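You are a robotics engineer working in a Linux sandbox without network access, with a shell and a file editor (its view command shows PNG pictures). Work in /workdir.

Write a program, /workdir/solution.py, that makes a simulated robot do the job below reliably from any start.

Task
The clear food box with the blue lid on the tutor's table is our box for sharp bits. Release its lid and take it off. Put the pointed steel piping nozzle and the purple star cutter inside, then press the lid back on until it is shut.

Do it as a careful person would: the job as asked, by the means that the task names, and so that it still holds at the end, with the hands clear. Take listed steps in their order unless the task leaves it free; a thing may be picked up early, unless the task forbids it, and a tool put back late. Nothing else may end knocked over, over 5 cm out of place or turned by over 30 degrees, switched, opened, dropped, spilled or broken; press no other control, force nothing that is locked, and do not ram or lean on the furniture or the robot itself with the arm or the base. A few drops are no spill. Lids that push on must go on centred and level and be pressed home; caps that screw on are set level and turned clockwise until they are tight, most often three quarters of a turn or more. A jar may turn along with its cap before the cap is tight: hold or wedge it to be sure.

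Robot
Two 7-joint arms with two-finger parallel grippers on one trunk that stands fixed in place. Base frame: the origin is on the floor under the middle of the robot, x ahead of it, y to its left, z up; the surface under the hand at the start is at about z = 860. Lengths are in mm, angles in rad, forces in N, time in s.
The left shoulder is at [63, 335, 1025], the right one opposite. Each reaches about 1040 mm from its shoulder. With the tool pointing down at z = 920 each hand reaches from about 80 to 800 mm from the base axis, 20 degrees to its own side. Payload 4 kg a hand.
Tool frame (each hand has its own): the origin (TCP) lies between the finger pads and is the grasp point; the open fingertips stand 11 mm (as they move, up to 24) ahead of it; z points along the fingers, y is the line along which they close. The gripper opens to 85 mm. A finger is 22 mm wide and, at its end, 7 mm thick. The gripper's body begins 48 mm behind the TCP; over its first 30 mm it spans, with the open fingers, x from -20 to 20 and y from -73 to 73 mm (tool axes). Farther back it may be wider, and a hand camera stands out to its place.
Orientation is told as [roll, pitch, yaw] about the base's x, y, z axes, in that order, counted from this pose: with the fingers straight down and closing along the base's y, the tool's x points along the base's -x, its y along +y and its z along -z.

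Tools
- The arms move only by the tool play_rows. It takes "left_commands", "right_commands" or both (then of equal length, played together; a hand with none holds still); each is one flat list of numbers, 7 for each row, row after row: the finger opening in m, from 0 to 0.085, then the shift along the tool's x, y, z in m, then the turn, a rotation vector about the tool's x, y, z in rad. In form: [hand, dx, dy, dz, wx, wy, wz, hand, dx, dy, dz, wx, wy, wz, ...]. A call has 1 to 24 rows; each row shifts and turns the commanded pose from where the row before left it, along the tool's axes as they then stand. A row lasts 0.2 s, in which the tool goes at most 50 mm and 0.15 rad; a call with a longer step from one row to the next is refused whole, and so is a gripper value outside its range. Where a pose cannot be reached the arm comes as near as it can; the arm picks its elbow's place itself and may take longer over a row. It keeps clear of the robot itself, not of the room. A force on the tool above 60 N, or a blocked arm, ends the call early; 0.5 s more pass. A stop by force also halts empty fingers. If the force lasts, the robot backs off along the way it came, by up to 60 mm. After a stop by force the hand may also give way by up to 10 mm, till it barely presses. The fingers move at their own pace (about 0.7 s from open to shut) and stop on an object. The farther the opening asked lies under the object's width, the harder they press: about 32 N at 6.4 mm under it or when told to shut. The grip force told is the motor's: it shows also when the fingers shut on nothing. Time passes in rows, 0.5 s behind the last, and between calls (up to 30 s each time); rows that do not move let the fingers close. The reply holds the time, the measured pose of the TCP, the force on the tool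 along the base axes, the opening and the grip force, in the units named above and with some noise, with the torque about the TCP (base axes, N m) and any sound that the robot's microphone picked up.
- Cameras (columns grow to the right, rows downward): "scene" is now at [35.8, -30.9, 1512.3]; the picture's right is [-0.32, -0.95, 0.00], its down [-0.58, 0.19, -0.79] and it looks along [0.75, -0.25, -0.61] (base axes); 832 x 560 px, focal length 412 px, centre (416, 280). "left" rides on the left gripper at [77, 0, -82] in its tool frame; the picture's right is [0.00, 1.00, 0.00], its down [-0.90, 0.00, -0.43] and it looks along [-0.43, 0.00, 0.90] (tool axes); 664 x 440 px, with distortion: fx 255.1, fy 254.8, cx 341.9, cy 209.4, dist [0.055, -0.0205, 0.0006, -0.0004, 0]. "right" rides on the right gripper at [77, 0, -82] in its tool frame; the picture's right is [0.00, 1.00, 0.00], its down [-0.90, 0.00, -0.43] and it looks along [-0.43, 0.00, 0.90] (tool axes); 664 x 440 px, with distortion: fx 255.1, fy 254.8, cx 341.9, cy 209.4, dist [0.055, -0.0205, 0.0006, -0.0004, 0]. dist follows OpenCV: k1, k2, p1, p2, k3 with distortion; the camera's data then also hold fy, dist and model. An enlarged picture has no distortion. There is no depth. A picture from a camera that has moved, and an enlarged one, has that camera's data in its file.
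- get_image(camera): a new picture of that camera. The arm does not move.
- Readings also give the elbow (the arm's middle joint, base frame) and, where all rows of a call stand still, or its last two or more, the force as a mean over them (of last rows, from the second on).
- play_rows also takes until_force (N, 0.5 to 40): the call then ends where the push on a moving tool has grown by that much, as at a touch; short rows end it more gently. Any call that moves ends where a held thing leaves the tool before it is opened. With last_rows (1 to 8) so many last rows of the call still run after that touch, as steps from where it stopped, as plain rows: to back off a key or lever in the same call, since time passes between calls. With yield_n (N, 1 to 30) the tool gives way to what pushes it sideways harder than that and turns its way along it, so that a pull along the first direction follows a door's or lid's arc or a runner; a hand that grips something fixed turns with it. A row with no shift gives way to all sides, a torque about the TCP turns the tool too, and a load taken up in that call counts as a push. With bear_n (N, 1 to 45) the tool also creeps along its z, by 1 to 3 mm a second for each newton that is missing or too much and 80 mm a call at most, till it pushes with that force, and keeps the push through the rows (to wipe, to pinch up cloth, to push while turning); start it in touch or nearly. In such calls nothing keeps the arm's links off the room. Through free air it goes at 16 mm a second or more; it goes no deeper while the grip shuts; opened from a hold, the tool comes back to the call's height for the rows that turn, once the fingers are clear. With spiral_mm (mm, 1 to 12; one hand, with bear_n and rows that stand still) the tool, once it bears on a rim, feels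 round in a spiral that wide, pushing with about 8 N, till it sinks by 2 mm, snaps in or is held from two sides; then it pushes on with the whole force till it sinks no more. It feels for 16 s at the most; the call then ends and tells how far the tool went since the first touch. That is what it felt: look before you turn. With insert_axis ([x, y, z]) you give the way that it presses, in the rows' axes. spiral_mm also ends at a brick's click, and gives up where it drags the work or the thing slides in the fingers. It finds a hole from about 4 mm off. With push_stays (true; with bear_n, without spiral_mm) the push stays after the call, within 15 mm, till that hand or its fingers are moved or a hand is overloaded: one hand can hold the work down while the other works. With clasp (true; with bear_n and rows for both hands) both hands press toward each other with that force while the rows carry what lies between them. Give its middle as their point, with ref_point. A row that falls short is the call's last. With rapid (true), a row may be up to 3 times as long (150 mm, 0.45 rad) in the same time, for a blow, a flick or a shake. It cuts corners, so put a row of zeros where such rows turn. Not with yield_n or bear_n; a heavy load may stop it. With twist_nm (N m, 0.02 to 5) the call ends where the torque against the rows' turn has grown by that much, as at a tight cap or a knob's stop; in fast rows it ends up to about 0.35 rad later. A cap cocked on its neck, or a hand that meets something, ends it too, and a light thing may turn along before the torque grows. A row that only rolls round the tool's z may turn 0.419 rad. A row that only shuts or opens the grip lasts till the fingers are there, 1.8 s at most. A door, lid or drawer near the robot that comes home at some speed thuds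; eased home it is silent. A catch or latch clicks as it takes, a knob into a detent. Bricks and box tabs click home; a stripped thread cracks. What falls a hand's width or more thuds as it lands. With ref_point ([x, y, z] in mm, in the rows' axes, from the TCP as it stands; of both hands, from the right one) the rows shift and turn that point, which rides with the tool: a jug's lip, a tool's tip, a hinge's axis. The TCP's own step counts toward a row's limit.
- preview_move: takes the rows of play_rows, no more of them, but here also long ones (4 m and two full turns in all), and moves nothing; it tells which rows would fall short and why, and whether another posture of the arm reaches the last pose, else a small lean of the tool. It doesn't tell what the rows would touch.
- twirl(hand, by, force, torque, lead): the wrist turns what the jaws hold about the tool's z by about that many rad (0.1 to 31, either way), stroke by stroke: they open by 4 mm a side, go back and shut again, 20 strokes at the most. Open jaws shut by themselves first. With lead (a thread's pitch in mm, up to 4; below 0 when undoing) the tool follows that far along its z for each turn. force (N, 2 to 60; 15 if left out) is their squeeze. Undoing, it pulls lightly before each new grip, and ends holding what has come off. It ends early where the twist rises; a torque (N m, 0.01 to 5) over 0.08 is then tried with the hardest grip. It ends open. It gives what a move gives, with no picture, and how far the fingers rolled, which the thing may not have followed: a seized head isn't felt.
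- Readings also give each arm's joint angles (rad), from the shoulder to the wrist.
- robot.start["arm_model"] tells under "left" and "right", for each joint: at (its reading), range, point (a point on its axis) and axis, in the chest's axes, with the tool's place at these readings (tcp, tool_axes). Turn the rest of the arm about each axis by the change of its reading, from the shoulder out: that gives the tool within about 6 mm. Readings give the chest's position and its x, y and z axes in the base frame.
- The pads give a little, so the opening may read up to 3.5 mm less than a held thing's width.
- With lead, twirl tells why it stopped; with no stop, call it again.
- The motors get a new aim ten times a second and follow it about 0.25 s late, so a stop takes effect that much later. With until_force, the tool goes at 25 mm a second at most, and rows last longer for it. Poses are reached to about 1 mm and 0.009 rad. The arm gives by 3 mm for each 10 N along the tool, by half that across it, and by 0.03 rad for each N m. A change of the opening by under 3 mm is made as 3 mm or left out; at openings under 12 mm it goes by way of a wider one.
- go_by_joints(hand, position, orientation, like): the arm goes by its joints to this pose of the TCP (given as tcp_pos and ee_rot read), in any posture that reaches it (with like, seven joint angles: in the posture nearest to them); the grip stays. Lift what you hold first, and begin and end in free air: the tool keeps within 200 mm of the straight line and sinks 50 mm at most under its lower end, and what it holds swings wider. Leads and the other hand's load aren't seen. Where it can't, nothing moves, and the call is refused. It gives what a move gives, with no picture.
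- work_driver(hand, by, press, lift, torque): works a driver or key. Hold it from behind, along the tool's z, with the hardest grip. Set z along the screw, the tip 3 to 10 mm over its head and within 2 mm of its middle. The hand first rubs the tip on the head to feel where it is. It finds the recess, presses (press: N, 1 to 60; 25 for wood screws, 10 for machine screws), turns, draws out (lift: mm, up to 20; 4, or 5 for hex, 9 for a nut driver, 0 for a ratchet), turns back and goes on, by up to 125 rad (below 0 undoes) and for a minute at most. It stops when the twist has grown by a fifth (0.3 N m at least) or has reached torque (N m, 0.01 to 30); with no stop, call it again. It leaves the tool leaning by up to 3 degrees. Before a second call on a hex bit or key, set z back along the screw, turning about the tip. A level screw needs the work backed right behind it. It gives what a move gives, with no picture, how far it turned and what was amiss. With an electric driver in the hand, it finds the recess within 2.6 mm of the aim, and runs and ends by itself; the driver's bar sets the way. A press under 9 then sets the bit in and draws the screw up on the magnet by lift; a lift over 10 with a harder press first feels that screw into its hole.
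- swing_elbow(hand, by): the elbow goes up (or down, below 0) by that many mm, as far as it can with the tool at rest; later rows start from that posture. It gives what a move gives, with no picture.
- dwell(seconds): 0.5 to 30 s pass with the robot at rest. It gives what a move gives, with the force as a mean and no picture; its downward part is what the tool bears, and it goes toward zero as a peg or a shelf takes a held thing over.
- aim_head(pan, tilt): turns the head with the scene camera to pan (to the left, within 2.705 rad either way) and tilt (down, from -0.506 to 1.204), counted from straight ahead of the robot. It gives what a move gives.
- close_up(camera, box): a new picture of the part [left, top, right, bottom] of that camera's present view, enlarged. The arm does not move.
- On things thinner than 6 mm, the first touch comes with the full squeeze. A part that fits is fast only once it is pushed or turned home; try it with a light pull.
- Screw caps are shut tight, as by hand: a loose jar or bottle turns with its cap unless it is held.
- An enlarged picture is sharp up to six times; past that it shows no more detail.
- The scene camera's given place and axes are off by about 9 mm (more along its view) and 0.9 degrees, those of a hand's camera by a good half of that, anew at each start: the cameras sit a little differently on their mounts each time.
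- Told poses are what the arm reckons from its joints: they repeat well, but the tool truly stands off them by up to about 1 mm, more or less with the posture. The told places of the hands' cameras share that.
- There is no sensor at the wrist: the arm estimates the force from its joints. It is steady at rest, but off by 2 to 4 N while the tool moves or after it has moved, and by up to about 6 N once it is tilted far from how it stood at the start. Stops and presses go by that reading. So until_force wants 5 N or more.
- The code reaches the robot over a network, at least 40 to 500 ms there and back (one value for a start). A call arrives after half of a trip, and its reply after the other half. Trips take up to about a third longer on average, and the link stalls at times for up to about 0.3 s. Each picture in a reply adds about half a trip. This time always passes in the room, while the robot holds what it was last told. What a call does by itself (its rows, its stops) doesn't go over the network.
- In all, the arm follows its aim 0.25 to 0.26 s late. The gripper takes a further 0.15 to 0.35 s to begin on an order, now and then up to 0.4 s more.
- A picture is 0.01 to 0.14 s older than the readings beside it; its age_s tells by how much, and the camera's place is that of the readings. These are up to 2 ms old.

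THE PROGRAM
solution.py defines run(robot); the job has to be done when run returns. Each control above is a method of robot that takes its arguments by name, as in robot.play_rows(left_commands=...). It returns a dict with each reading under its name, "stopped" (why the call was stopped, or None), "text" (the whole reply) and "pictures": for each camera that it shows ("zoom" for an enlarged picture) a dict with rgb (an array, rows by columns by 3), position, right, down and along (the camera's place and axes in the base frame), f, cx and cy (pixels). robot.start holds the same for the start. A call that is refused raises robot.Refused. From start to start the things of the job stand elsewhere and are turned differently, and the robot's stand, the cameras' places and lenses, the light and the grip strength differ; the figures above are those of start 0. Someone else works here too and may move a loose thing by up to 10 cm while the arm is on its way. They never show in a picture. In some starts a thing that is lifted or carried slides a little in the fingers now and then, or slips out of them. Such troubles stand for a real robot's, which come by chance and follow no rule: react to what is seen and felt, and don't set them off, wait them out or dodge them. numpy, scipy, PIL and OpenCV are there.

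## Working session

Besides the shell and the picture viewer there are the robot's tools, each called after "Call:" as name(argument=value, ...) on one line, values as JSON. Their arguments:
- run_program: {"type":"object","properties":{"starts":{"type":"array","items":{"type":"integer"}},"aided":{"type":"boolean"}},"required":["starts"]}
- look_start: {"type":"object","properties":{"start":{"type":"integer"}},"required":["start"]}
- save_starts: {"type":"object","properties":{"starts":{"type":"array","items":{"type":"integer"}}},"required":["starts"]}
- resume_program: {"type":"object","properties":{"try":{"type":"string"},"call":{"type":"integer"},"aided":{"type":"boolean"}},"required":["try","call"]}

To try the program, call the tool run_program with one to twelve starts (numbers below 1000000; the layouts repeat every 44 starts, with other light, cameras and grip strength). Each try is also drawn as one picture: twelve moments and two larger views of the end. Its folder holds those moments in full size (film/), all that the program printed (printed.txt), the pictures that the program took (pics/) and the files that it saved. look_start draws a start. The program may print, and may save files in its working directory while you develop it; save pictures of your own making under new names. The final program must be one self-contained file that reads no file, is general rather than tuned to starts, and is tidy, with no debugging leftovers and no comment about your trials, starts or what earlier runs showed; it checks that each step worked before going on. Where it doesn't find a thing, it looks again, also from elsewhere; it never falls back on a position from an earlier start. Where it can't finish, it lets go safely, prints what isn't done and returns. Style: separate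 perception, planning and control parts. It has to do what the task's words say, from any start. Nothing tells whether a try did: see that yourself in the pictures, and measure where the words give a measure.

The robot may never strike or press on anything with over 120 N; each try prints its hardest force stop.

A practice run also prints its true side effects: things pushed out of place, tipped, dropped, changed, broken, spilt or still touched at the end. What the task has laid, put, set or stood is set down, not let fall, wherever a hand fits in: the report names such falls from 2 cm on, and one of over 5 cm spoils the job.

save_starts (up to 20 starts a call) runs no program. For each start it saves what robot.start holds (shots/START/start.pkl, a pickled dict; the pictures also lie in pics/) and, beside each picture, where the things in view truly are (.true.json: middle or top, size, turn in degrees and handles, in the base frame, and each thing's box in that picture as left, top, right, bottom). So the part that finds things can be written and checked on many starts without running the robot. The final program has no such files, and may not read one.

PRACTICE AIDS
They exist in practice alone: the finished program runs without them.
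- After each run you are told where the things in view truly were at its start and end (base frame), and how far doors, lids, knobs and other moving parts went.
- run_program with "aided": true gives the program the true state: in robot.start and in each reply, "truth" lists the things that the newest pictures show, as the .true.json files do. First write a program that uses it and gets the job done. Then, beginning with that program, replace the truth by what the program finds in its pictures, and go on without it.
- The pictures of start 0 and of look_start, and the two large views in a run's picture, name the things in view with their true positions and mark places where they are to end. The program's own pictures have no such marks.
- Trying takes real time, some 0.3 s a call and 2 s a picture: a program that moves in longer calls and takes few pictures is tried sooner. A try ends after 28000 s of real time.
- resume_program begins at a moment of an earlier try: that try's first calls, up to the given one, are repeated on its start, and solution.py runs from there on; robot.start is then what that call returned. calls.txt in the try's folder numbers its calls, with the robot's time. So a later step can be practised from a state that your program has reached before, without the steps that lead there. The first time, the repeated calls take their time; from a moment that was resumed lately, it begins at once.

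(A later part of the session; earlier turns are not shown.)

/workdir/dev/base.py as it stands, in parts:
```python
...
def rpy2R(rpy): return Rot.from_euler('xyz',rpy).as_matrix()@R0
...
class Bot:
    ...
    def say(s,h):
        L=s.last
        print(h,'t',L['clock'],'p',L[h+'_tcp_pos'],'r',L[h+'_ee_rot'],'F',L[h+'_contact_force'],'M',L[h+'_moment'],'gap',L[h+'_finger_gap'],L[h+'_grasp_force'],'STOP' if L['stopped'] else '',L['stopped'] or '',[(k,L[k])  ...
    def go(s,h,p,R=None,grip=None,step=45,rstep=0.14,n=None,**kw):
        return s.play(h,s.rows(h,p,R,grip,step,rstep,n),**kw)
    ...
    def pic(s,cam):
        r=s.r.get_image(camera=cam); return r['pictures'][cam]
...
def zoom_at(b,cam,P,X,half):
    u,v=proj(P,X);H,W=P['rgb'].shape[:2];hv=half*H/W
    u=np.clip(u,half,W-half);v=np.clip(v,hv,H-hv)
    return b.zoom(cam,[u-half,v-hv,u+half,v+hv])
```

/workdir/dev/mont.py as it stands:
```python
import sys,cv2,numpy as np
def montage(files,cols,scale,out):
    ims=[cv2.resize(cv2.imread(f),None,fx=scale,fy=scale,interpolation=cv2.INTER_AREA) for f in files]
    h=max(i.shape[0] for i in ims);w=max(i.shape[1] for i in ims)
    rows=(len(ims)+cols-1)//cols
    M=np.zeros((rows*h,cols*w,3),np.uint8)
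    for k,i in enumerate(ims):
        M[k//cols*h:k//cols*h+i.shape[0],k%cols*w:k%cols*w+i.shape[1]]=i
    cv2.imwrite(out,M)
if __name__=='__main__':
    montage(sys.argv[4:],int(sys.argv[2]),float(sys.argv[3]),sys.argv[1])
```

Call:
run_program(starts=[0], aided=true)

```text
start 0: the program ran to its end; ended at 11 s after 14 calls; force stops 0; side effects: none; picture: runs/004_start0/film.png
truly, at the start (base frame, mm): food box middle [680.0, -15.0, 890.0], turned 90.0 degrees; used piping nozzle middle [594.0, 120.0, 881.0], turned 166.0 degrees; star cookie cutter middle [698.0, -157.0, 870.0], turned -133.0 degrees; right tutor socket switch middle [322.0, 27.0, 931.0], turned to -7.0 degrees (shut -7.0, open 7.0); left tutor socket switch middle [322.0, -17.0, 931.0], turned to -7.0 degrees (shut -7.0, open 7.0); plain cookie middle [460.0, -165.0, 864.0], turned 90.0 degrees; two-tier marbled cake middle [575.0, 385.0, 991.0], turned 90.0 degrees; lid middle [680.0, -15.0, 919.0], turned 90.0 degrees
truly, at the end (base frame, mm): food box middle [680.0, -15.0, 890.0], turned 90.0 degrees; used piping nozzle middle [594.0, 120.0, 881.0], turned 166.0 degrees; star cookie cutter middle [698.0, -157.0, 870.0], turned -133.0 degrees; lid middle [680.0, -15.0, 919.0], turned 90.0 degrees; plain cookie middle [460.0, -165.0, 864.0], turned 90.0 degrees; left tutor socket switch middle [322.0, -17.0, 931.0], turned to -7.0 degrees (shut -7.0, open 7.0); right tutor socket switch middle [322.0, 27.0, 931.0], turned to -7.0 degrees (shut -7.0, open 7.0); two-tier marbled cake middle [575.0, 385.0, 991.0], turned 90.0 degrees
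truly, parts that move: right tutor socket switch turns from -7 (shut) to 7 (open) degrees: -7 at the start, -7 to -7 on the way, -7 at the end; left tutor socket switch turns from -7 (shut) to 7 (open) degrees: -7 at the start, -7 to -7 on the way, -7 at the end
{'position': array([  35.8,  -30.9, 1512.3]), 'right': array([-0.3192, -0.9477,  0.    ]), 'down': array([-0.575 ,  0.1937, -0.7949]), 'along': array([ 0.7533, -0.2537, -0.6068]), 'f': 2429.2, 'cx': 1046.7, 'cy': -58.9, 'age_s': 0.029, 'rgb': (560, 832, 3)}
right t 2.5 p [639.6, -15.1, 1009.7] r [0.0, 0.002, 0.002] F [-1.0, 1.4, 2.0] M [-0.29, -0.22, 0.0] gap 85.2 0.0   []
clock: 2.5
left_tcp_pos: [352.0, 132.4, 1165.5]
left_ee_rot: [0.002, -0.002, 0.002]
left_contact_force: [-0.7, 0.0, -0.5]
left_moment: [0.08, -0.22, 0.08]
left_finger_gap: 85.2
left_grasp_force: 0.0
left_joint angles: [0.489, 0.099, -0.119, 1.374, 0.014, 1.67, 2.534]
left_elbow: [99.0, 315.8, 1443.9]
right_tcp_pos: [639.6, -15.1, 1009.7]
right_ee_rot: [0.0, 0.002, 0.002]
right_contact_force: [-1.0, 1.4, 2.0]
right_moment: [-0.29, -0.22, 0.0]
right_finger_gap: 85.2
right_grasp_force: 0.0
right_joint angles: [0.384, 1.059, -0.812, 0.347, 0.712, 1.831, 2.501]
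right_elbow: [401.1, -200.0, 1235.1]
right joints allow a turn about the tool's z of: [5.585, -0.524]
chest position: [0.0, -0.0, 1024.8]
chest axes: [[1.0, 0.0001, 0.0], [-0.0001, 1.0, 0.0], [0.0, 0.0, 1.0]]
head pan, tilt: [-0.325, 0.653]
['stopped', 'text', 'clock', 'left_tcp_pos', 'left_ee_rot', 'left_contact_force', 'left_moment', 'left_finger_gap', 'left_grasp_force', 'left_joint angles', 'left_elbow', 'right_tcp_pos', 'right_ee_rot', 'right_contact_force', 'right_moment', 'right_finger_gap', 'right_grasp_force', 'right_joint angles', 'right_elbow', "right joints allow a turn about the tool's z of", 'chest position', 'chest axes', 'head pan, tilt', 'truth', 'pictures'] []
right t 5.5 p [656.5, -94.4, 1009.4] r [0.0, -0.004, 0.667] F [-0.6, 1.1, 1.1] M [-0.03, -0.14, 0.08] gap 85.2 0.0   []
right t 6.3 p [657.4, -101.9, 1005.2] r [0.017, -0.04, 0.712] F [-0.9, 1.4, 1.5] M [-0.14, -0.12, 0.03] gap 85.2 0.0   []
right t 7.2 p [657.5, -103.2, 1004.1] r [0.019, -0.038, 0.712] F [0.0, 1.2, 0.5] M [-0.17, -0.04, -0.03] gap 85.2 0.1   []
right t 8.9 p [560.3, -15.6, 1029.5] r [-0.002, -0.007, -0.003] F [-1.9, 0.2, -0.5] M [0.03, -0.38, -0.04] gap 85.2 0.1   []
right t 10.3 p [558.7, -14.1, 900.0] r [0.003, -0.496, 0.002] F [-2.7, 0.4, 0.9] M [-0.13, -0.28, -0.11] gap 85.2 0.0   []
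```

```bash
cd /workdir; ls -R runs/004_start0; cat runs/004_start0/calls.txt | cut -c1-300
```

```text
runs/004_start0:
calls.txt
film
film.png
pics
printed.txt
solution.py

runs/004_start0/film:
00_0s.png
01_0s.png
02_0s.png
03_6s.png
04_6s.png
05_6s.png
06_6s.png
07_6s.png
08_6s.png
09_11s.png
10_11s.png
11_11s.png

runs/004_start0/pics:
000_left.json
000_left.png
000_right.json
000_right.png
000_scene.json
000_scene.png
001_zoom.json
001_zoom.png
002_zoom.json
002_zoom.png
004_right.json
004_right.png
005_zoom.json
005_zoom.png
009_right.json
009_right.png
010_zoom.json
010_zoom.png
014_right.json
014_right.png
015_zoom.json
015_zoom.png
1 0.1 s close_up
2 0.2 s close_up
3 2.5 s play_rows
4 2.6 s get_image
5 2.6 s close_up
6 5.5 s play_rows
7 6.3 s play_rows
8 6.3 s get_image
9 6.4 s close_up
10 7.2 s play_rows
11 8.9 s play_rows
12 10.3 s play_rows
13 10.4 s get_image
14 10.5 s close_up
```

View /workdir/runs/004_start0/film.png

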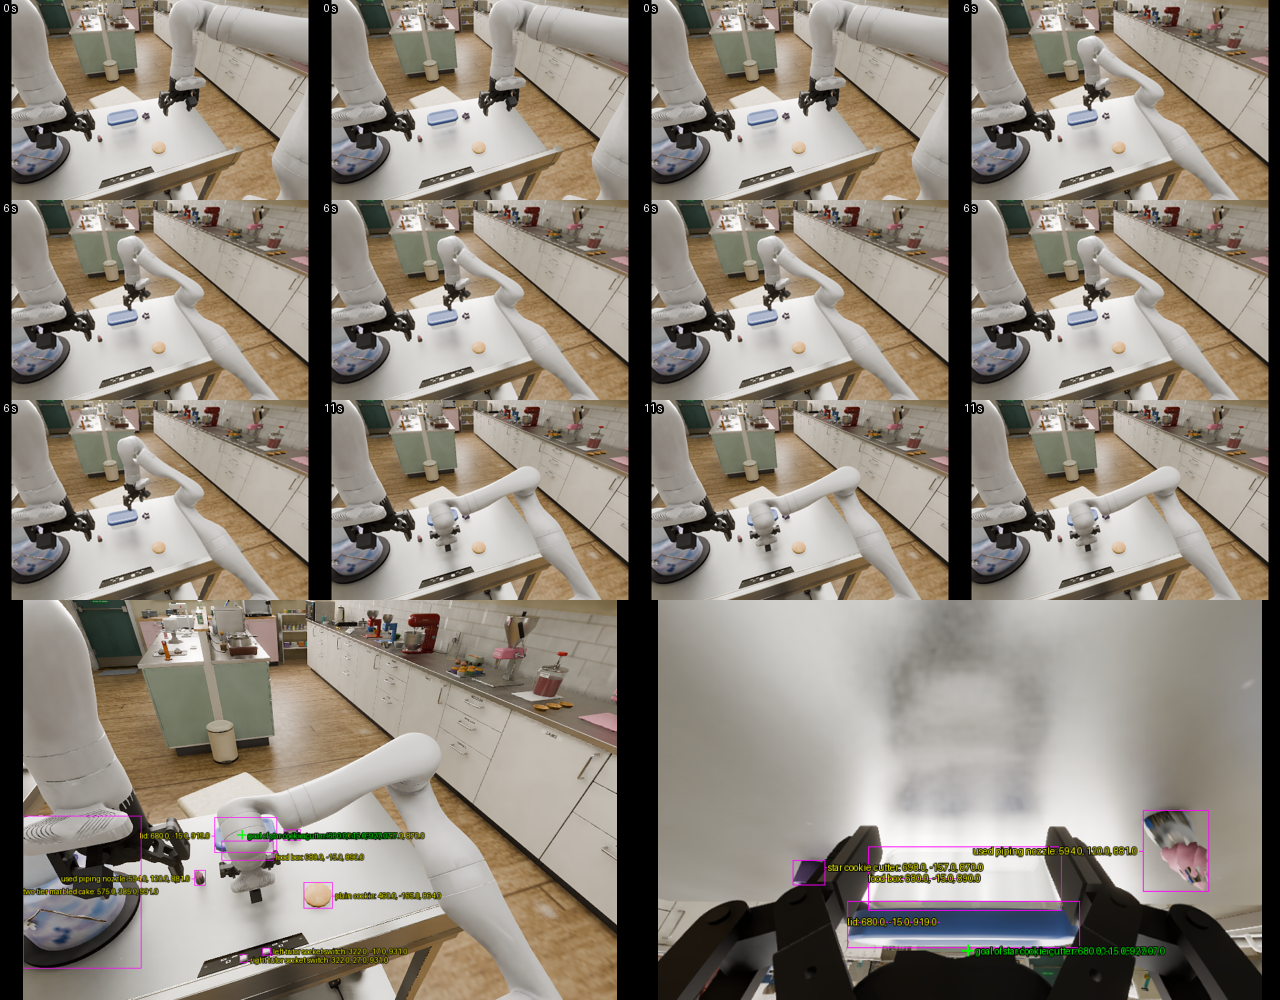

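```bash
cd /workdir; d=runs/004_start0/pics; python3 dev/mont.py /tmp/m.png 2 1 $d/001_zoom.png $d/002_zoom.png $d/004_right.png $d/005_zoom.png $d/010_zoom.png $d/015_zoom.png
```

```text
(no output)
```

View /tmp/m.png

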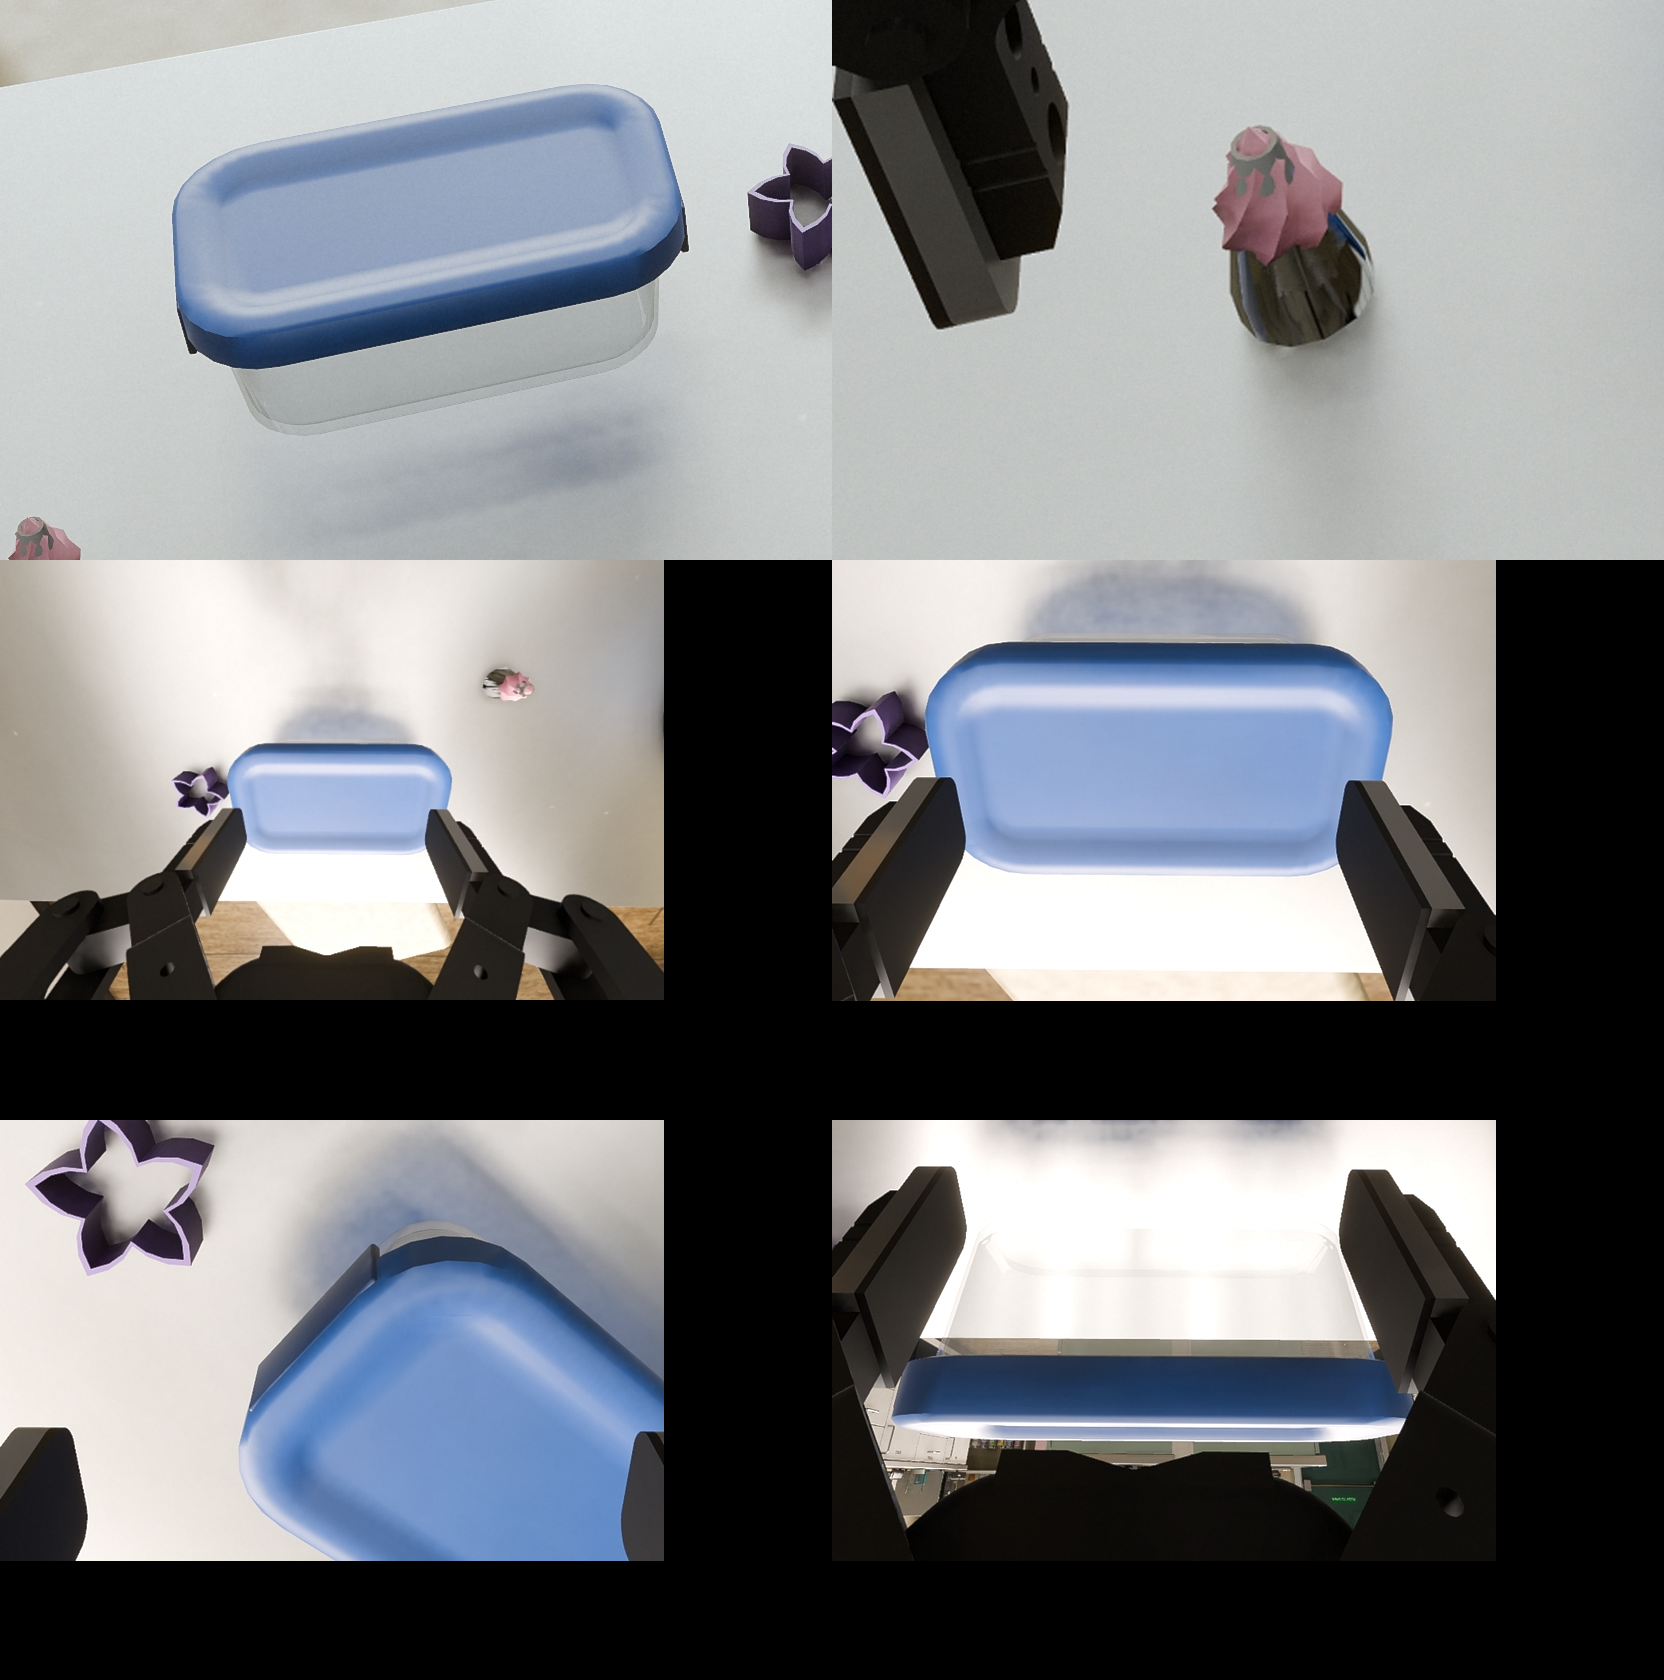

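```bash
cd /workdir; cat > dev/e1.py <<'E'
def run(robot):
    b=Bot(robot)
    box=np.array([680,-15,919.])
    b.go('right',[590,-100,1000],rpy2R([0,-0.9,0]))
    b.go('right',[600,-100,915],rpy2R([0,-0.9,0]))
    P=b.pic('right')
    zoom_at(b,'right',P,box-[0,85,15],56)
    zoom_at(b,'right',P,box-[0,55,25],110)
    b.go('right',[600,-15,915],rpy2R([0,-0.9,0]))
    P=b.pic('right')
    zoom_at(b,'right',P,box-[0,0,25],170)
    b.go('right',[600,-100,1000],rpy2R([0,-0.9,0]))
    b.go('right',[560,-250,1050],rpy2R([0,0,0]))
    r=robot.go_by_joints(hand='right',position=[680,-260,1000],orientation=[0,-0.9,np.pi/2]); b.last=r; b.say('right'); print(r['right_joint angles'])
    b.go('right',[680,-215,925],rpy2R([0,-0.9,np.pi/2]))
    P=b.pic('right')
    zoom_at(b,'right',P,box-[0,85,25],90)
    b.pic('scene')
E
cat dev/base.py dev/e1.py > solution.py
```

```text
(no output)
```

Call:
run_program(starts=[0], aided=true)

```text
start 0: the program ran to its end; ended at 21 s after 15 calls; force stops 0; side effects: none; picture: runs/005_start0/film.png
truly, at the start (base frame, mm): food box middle [680.0, -15.0, 890.0], turned 90.0 degrees; used piping nozzle middle [594.0, 120.0, 881.0], turned 166.0 degrees; star cookie cutter middle [698.0, -157.0, 870.0], turned -133.0 degrees; right tutor socket switch middle [322.0, 27.0, 931.0], turned to -7.0 degrees (shut -7.0, open 7.0); left tutor socket switch middle [322.0, -17.0, 931.0], turned to -7.0 degrees (shut -7.0, open 7.0); plain cookie middle [460.0, -165.0, 864.0], turned 90.0 degrees; two-tier marbled cake middle [575.0, 385.0, 991.0], turned 90.0 degrees; lid middle [680.0, -15.0, 919.0], turned 90.0 degrees
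truly, at the end (base frame, mm): food box middle [680.0, -15.0, 890.0], turned 90.0 degrees; used piping nozzle middle [594.0, 120.0, 881.0], turned 166.0 degrees; star cookie cutter middle [698.0, -157.0, 870.0], turned -133.0 degrees; lid middle [680.0, -15.0, 919.0], turned 90.0 degrees; plain cookie middle [460.0, -165.0, 864.0], turned 90.0 degrees; right tutor socket switch middle [322.0, 27.0, 931.0], turned to -7.0 degrees (shut -7.0, open 7.0); left tutor socket switch middle [322.0, -17.0, 931.0], turned to -7.0 degrees (shut -7.0, open 7.0); two-tier marbled cake middle [575.0, 385.0, 991.0], turned 90.0 degrees
truly, parts that move: right tutor socket switch turns from -7 (shut) to 7 (open) degrees: -7 at the start, -7 to -7 on the way, -7 at the end; left tutor socket switch turns from -7 (shut) to 7 (open) degrees: -7 at the start, -7 to -7 on the way, -7 at the end
right t 2.5 p [589.2, -100.1, 1000.1] r [0.004, -0.899, -0.009] F [-0.9, 1.2, 1.3] M [-0.26, -0.01, -0.16] gap 85.2 0.1   []
right t 3.5 p [600.6, -99.9, 915.6] r [-0.002, -0.904, 0.007] F [-1.3, 1.6, 1.0] M [-0.13, -0.13, -0.28] gap 85.2 0.0   []
right t 4.7 p [600.8, -15.5, 913.8] r [0.0, -0.9, -0.002] F [-2.0, 1.6, -0.6] M [-0.07, -0.38, -0.33] gap 85.2 0.0   []
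right t 6.1 p [599.6, -100.1, 1001.0] r [0.003, -0.902, -0.002] F [-1.3, 0.7, 0.6] M [-0.16, -0.3, -0.13] gap 85.2 0.1   []
right t 8.6 p [560.8, -250.0, 1050.4] r [0.002, 0.004, -0.002] F [-1.0, -0.3, 0.9] M [0.01, -0.28, -0.04] gap 85.2 0.1   []
right t 20.2 p [680.0, -259.7, 999.9] r [0.002, -0.899, 1.574] F [-0.8, 1.4, 2.1] M [-0.39, -0.39, -0.06] gap 85.2 0.1   []
[-0.323, 0.949, -0.138, 0.881, -0.754, 1.58, -1.239]
right t 21.2 p [680.6, -215.7, 925.7] r [-0.004, -0.901, 1.569] F [-3.0, 0.9, 1.5] M [-0.2, -0.5, -0.31] gap 85.2 0.0   []
```

```bash
cd /workdir; d=runs/005_start0/pics; ls $d/*.png; python3 dev/mont.py /tmp/m.png 2 1.3 $d/*zoom.png
```

```text
runs/005_start0/pics/000_left.png
runs/005_start0/pics/000_right.png
runs/005_start0/pics/000_scene.png
runs/005_start0/pics/003_right.png
runs/005_start0/pics/004_zoom.png
runs/005_start0/pics/005_zoom.png
runs/005_start0/pics/007_right.png
runs/005_start0/pics/008_zoom.png
runs/005_start0/pics/015_right.png
runs/005_start0/pics/016_zoom.png
runs/005_start0/pics/017_scene.png
```

View /tmp/m.png

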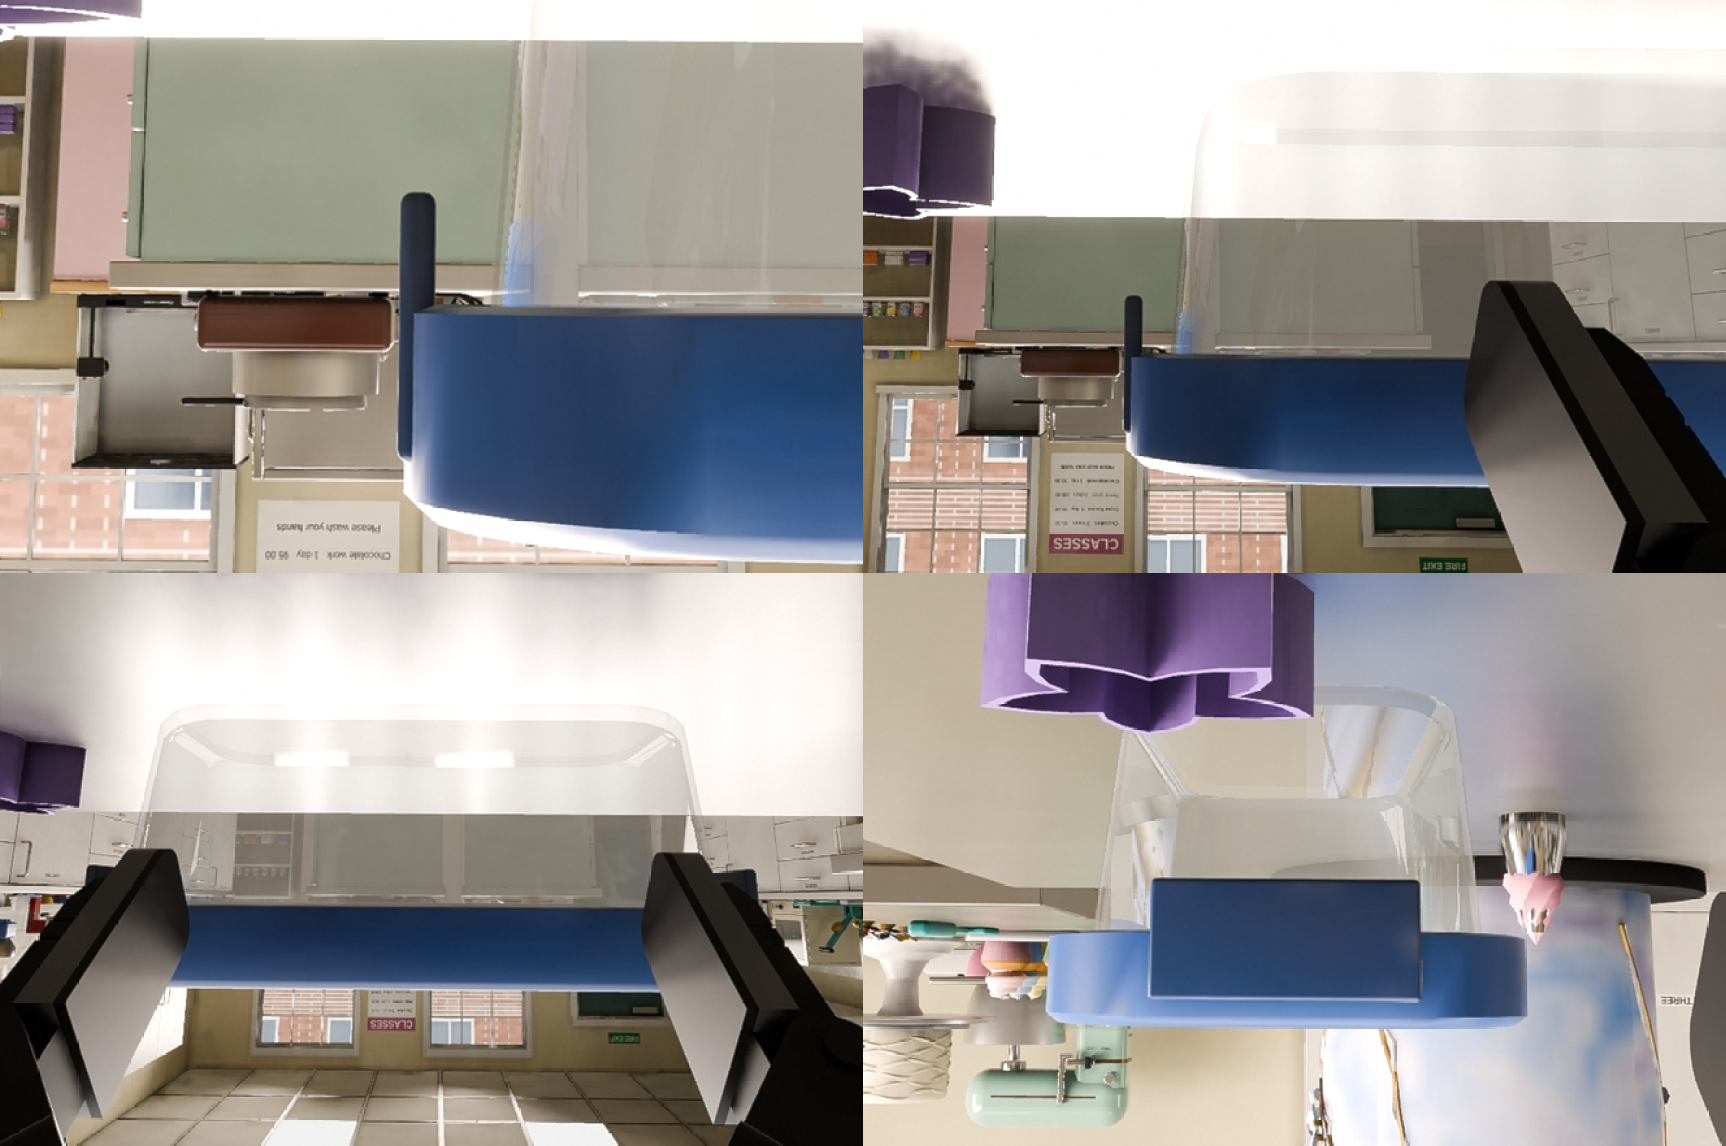

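```bash
cd /workdir; cat > dev/meas.py <<'E'
import json,numpy as np
def cam(f):
    P=json.load(open(f)); return {k:np.array(v) if isinstance(v,list) else v for k,v in P.items()}
def hit(P,u,v,ax,val):
    d=P['along']+(u-P['cx'])/P['f']*P['right']+(v-P['cy'])/P.get('fy',P['f'])*P['down']
    return np.round(P['position']+d*(val-P['position'][ax])/d[ax],1)
if __name__=='__main__':
    d='runs/005_start0/pics/'
    P=cam(d+'004_zoom.json');print(P)
    for n,(u,v),x in [('flap bot out',(400,193),655),('flap bot in',(436,193),655),('flap top',(400,460),655),('skirt bot',(414,314),650),('wall at skirt',(505,305),655),('wall',(533,10),655)]:
        print(n,hit(P,u/1.3,v/1.3,0,x))
    P=cam(d+'016_zoom.json');print(P)
    for n,(u,v),y in [('flap',(1152,880),-101),('flap',(1419,880),-101),('flap',(1150,997),-101),('flap',(1421,1000),-101),('skirt',(1049,936),-80),('skirt',(1526,936),-80),('top',(1280,1027),-93),('wall',(1097,930),-78),('wall',(1479,930),-78),('wallbot',(1128,735),-72),('wallbot',(1453,720),-72)]:
        print(n,hit(P,(u-863)/1.3,(v-573)/1.3,1,y))
    for n,(u,v) in [('nozb',(1501,815)),('nozb',(1566,815)),('noz mid',(1507,872)),('noz mid',(1560,872)),('icing',(1502,890)),('icing',(1565,885)),('tip',(1536,944))]:
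        print(n,hit(P,(u-863)/1.3,(v-573)/1.3,1,120))
    P=cam(d+'008_zoom.json');print(P)
    for n,(u,v),x in [('wallbot',(162,725),655),('wallbot',(688,725),655),('wall',(138,845),655),('wall',(713,845),655)]:
        print(n,hit(P,(u)/1.3,(v-573)/1.3,0,x))
    print(hit(P,420/1.3,(706-573)/1.3,2,860))
E
python3 dev/meas.py
```

```text
{'position': array([ 487.7, -101.6,  905.8]), 'right': array([-0.0049,  1.    , -0.0015]), 'down': array([0.2231, 0.0025, 0.9748]), 'along': array([ 0.9748,  0.0044, -0.2231]), 'f': 1517.2, 'cx': 331.2, 'cy': -108.8, 'age_s': 0.016}
flap bot out [ 655.  -103.4  896.3]
flap bot in [ 655.  -100.3  896.2]
flap top [ 655.  -103.3  917.7]
skirt bot [ 650.  -102.1  906.1]
wall at skirt [655.  -94.6 905.4]
wall [655.  -92.1 880.8]
{'position': array([ 678.8, -327.5,  915.5]), 'right': array([-1.0e+00,  5.3e-03,  8.0e-04]), 'down': array([0.002 , 0.2249, 0.9744]), 'along': array([ 0.0051,  0.9744, -0.2249]), 'f': 947.1, 'cx': 331.4, 'cy': 98.4, 'age_s': 0.043}
flap [ 705.9 -101.   896.8]
flap [ 657.2 -101.   896.8]
flap [ 705.8 -101.   917.6]
flap [ 657.3 -101.   918.1]
skirt [728.6 -80.  906. ]
skirt [634.3 -80.  906.1]
top [682.6 -93.  923. ]
wall [719.4 -78.  904.8]
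wall [643.2 -78.  904.8]
wallbot [715.3 -72.  863.9]
wallbot [646.4 -72.  860.7]
nozb [605.6 120.  855.1]
nozb [581.9 120.  855.1]
noz mid [604.2 120.  875.8]
noz mid [585.1 120.  875.8]
icing [606.3 120.  882.2]
icing [583.5 120.  880.5]
tip [594.9 120.  901.3]
{'position': array([487.7, -15.4, 904.7]), 'right': array([5.e-04, 1.e+00, 6.e-04]), 'down': array([ 2.246e-01, -6.000e-04,  9.745e-01]), 'along': array([ 9.745e-01, -3.000e-04, -2.246e-01]), 'f': 503.5, 'cx': 331.5, 'cy': 136.5, 'age_s': 0.019}
wallbot [655.  -86.6 859.2]
wallbot [655.   52.6 859.3]
wall [655.  -89.8 890.7]
wall [655.   56.1 890.8]
[635.2 -18.  860. ]
```

View /workdir/runs/005_start0/pics/017_scene.png

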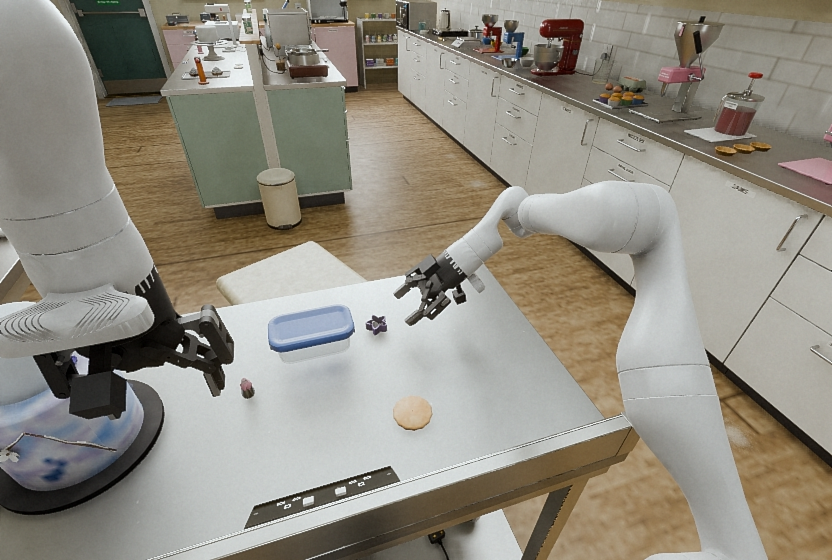

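```bash
cd /workdir; cat >> dev/base.py <<'E'
def truth(b,cam='scene',names=('food box','lid')):
    r=b.r.get_image(camera=cam)
    T=r['truth']
    if isinstance(T,dict): T=T.get('things',T)
    T={t['name']:t for t in T}
    print('   TRUTH',[(n,T[n]['centre'],T[n]['yaw'],T[n]['tilt'],T[n]['foot_top_z']) for n in names if n in T])
    return T
E
cat > dev/e1.py <<'E'
def run(robot):
    b=Bot(robot)
    print(robot.start['truth'])
    R=rpy2R([0,0,0])
    b.go('right',[560,-100,950],R,grip=0)
    b.go('right',[560,-100,895],R)
    b.go('right',[560,-100,870],R,step=2,until_force=5)
    b.go('right',[560,-100,965],R)
    for x,y in [(680,-15),(680,-60),(680,-95),(680,-104),(634,-15),(625,-15)]:
        b.go('right',[x,y,962],R)
        b.go('right',[x,y,930],R,step=2,until_force=5)
        b.go('right',[x,y,962],R)
    b.go('right',[560,-200,1050],R)
    truth(b)
E
cat dev/base.py dev/e1.py > solution.py
```

```text
(no output)
```

Call:
run_program(starts=[0], aided=true)

```text
start 0: the program ran to its end; ended at 37 s after 24 calls; force stops 0; side effects: none; picture: runs/006_start0/film.png
truly, at the start (base frame, mm): food box middle [680.0, -15.0, 890.0], turned 90.0 degrees; used piping nozzle middle [594.0, 120.0, 881.0], turned 166.0 degrees; star cookie cutter middle [698.0, -157.0, 870.0], turned -133.0 degrees; right tutor socket switch middle [322.0, 27.0, 931.0], turned to -7.0 degrees (shut -7.0, open 7.0); left tutor socket switch middle [322.0, -17.0, 931.0], turned to -7.0 degrees (shut -7.0, open 7.0); plain cookie middle [460.0, -165.0, 864.0], turned 90.0 degrees; two-tier marbled cake middle [575.0, 385.0, 991.0], turned 90.0 degrees; lid middle [680.0, -15.0, 919.0], turned 90.0 degrees
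truly, at the end (base frame, mm): food box middle [681.0, -13.0, 890.0], turned 90.0 degrees; used piping nozzle middle [594.0, 120.0, 881.0], turned 166.0 degrees; star cookie cutter middle [698.0, -157.0, 870.0], turned -133.0 degrees; plain cookie middle [460.0, -165.0, 864.0], turned 90.0 degrees; lid middle [681.0, -13.0, 919.0], turned 90.0 degrees; right tutor socket switch middle [322.0, 27.0, 931.0], turned to -7.0 degrees (shut -7.0, open 7.0); left tutor socket switch middle [322.0, -17.0, 931.0], turned to -7.0 degrees (shut -7.0, open 7.0); two-tier marbled cake middle [575.0, 385.0, 991.0], turned 90.0 degrees
truly, parts that move: right tutor socket switch turns from -7 (shut) to 7 (open) degrees: -7 at the start, -7 to -7 on the way, -7 at the end; left tutor socket switch turns from -7 (shut) to 7 (open) degrees: -7 at the start, -7 to -7 on the way, -7 at the end
 []
right t 18.7 p [679.1, -60.0, 961.9] r [0.0, 0.002, 0.007] F [-1.6, 1.8, 0.6] M [-0.36, -0.36, -0.08] gap 0.0 26.1   []
right t 19.5 p [680.2, -93.2, 961.3] r [0.003, 0.002, 0.0] F [-0.9, 1.3, 0.0] M [-0.17, -0.26, -0.06] gap 0.0 25.7   []
right t 21.8 p [681.3, -96.1, 951.6] r [0.002, 0.002, -0.002] F [-1.9, 1.6, 1.9] M [-0.15, -0.37, -0.06] gap 0.0 26.1 STOP stopped in row 9 (right hand): the force on the tool changed by as much as was asked; the commanded pose now lies on the row's line, as far along as the tool got []
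right t 23.4 p [679.3, -94.3, 962.7] r [-0.002, -0.007, -0.002] F [-1.5, 1.3, 0.4] M [-0.09, -0.19, -0.06] gap 0.0 25.9   []
right t 24.2 p [680.1, -103.7, 962.0] r [0.002, 0.002, 0.0] F [-1.5, 1.3, 1.1] M [-0.25, -0.46, -0.02] gap 0.0 25.7   []
right t 27.1 p [680.2, -104.4, 946.0] r [0.002, 0.002, -0.002] F [0.4, -0.5, 2.5] M [0.17, -0.09, 0.01] gap 0.0 26.0 STOP stopped in row 12 (right hand): the force on the tool changed by as much as was asked; the commanded pose now lies on the row's line, as far along as the tool got []
right t 27.8 p [680.2, -103.9, 960.6] r [-0.007, 0.005, 0.007] F [-0.4, 1.9, 0.6] M [-0.13, -0.11, -0.06] gap 0.0 25.6   []
right t 28.9 p [634.1, -15.4, 962.8] r [-0.005, -0.009, -0.005] F [-1.6, 1.6, -0.2] M [-0.27, -0.42, 0.03] gap 0.0 25.7   []
right t 31.2 p [634.6, -15.0, 951.7] r [0.0, 0.002, -0.004] F [-1.5, 0.9, 3.1] M [-0.1, -0.34, -0.1] gap 0.0 22.3 STOP stopped in row 8 (right hand): the force on the tool changed by as much as was asked; the commanded pose now lies on the row's line, as far along as the tool got []
right t 31.9 p [633.2, -14.5, 961.3] r [0.0, 0.001, 0.006] F [0.3, 1.0, 0.0] M [-0.16, -0.09, 0.22] gap 0.0 26.1   []
right t 32.7 p [625.3, -15.5, 962.2] r [-0.003, -0.009, -0.005] F [-0.8, 1.7, 0.2] M [-0.19, -0.14, -0.05] gap 0.0 25.7   []
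right t 34.8 p [625.3, -14.9, 951.8] r [0.0, 0.0, -0.003] F [-2.0, 0.6, 1.9] M [-0.14, -0.43, -0.03] gap 0.0 21.8 STOP stopped in row 8 (right hand): the force on the tool changed by as much as was asked; the commanded pose now lies on the row's line, as far along as the tool got []
right t 35.5 p [624.5, -15.3, 960.7] r [0.007, 0.0, 0.005] F [-2.5, 0.5, 0.3] M [-0.06, -0.54, 0.02] gap 0.0 25.9   []
right t 37.1 p [559.4, -198.7, 1051.5] r [0.005, -0.002, -0.002] F [-1.2, 0.9, 1.9] M [-0.06, -0.25, -0.11] gap 0.0 25.9   []
   TRUTH [('food box', [681.0, -13.0, 890.0], 90.0, 0, [860.0, 921.0]), ('lid', [681.0, -13.0, 919.0], 90.0, 0, [911.0, 928.0])]
```

```bash
cd /workdir; grep -v "^\[" runs/006_start0/printed.txt | cut -c1-135 | head -14; sed -i "s/'STOP' if L\['stopped'\] else '',L\['stopped'\] or ''/('STOP '+L['stopped'][:70]) if L['stopped'] else ''/" dev/base.py
```

```text
right t 2.7 p [560.1, -101.2, 950.9] r [-0.003, -0.002, 0.0] F [-1.0, 0.7, 1.0] M [-0.16, -0.19, 0.07] gap 0.0 26.1   []
right t 4.4 p [559.4, -98.7, 894.9] r [0.004, -0.002, 0.0] F [-0.9, 0.4, 1.5] M [-0.09, -0.31, 0.01] gap 0.0 25.6   []
right t 6.7 p [559.8, -99.9, 883.9] r [0.002, 0.0, 0.0] F [-1.8, 2.4, 2.4] M [-0.42, -0.35, -0.02] gap 0.0 26.2 STOP stopped in row 8 (
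right t 8.4 p [559.7, -99.2, 964.0] r [0.002, 0.002, 0.0] F [-0.4, 1.0, 1.6] M [-0.08, -0.23, 0.01] gap 0.0 25.8   []
right t 10.4 p [679.1, -17.3, 960.4] r [-0.002, -0.005, -0.001] F [-2.7, 0.7, 1.1] M [-0.1, -0.36, -0.08] gap 0.0 26.1   []
right t 13.1 p [680.7, -15.2, 947.7] r [0.0, 0.004, -0.002] F [-2.6, 0.9, 1.6] M [-0.27, -0.58, 0.05] gap 0.0 21.7 STOP stopped in row 
right t 14.0 p [678.8, -15.4, 961.1] r [-0.002, -0.005, -0.001] F [-1.8, -0.6, 0.3] M [0.07, -0.25, -0.06] gap 0.0 25.7   []
right t 15.0 p [681.3, -59.6, 962.7] r [0.002, 0.002, -0.002] F [-0.5, 0.9, 1.3] M [-0.05, -0.18, -0.14] gap 0.0 26.1   []
right t 17.9 p [680.5, -59.5, 947.8] r [0.0, 0.002, -0.002] F [-1.2, -0.3, 0.7] M [0.07, -0.26, 0.01] gap 0.0 22.6 STOP stopped in row 
right t 18.7 p [679.1, -60.0, 961.9] r [0.0, 0.002, 0.007] F [-1.6, 1.8, 0.6] M [-0.36, -0.36, -0.08] gap 0.0 26.1   []
right t 19.5 p [680.2, -93.2, 961.3] r [0.003, 0.002, 0.0] F [-0.9, 1.3, 0.0] M [-0.17, -0.26, -0.06] gap 0.0 25.7   []
right t 21.8 p [681.3, -96.1, 951.6] r [0.002, 0.002, -0.002] F [-1.9, 1.6, 1.9] M [-0.15, -0.37, -0.06] gap 0.0 26.1 STOP stopped in r
right t 23.4 p [679.3, -94.3, 962.7] r [-0.002, -0.007, -0.002] F [-1.5, 1.3, 0.4] M [-0.09, -0.19, -0.06] gap 0.0 25.9   []
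right t 24.2 p [680.1, -103.7, 962.0] r [0.002, 0.002, 0.0] F [-1.5, 1.3, 1.1] M [-0.25, -0.46, -0.02] gap 0.0 25.7   []
```

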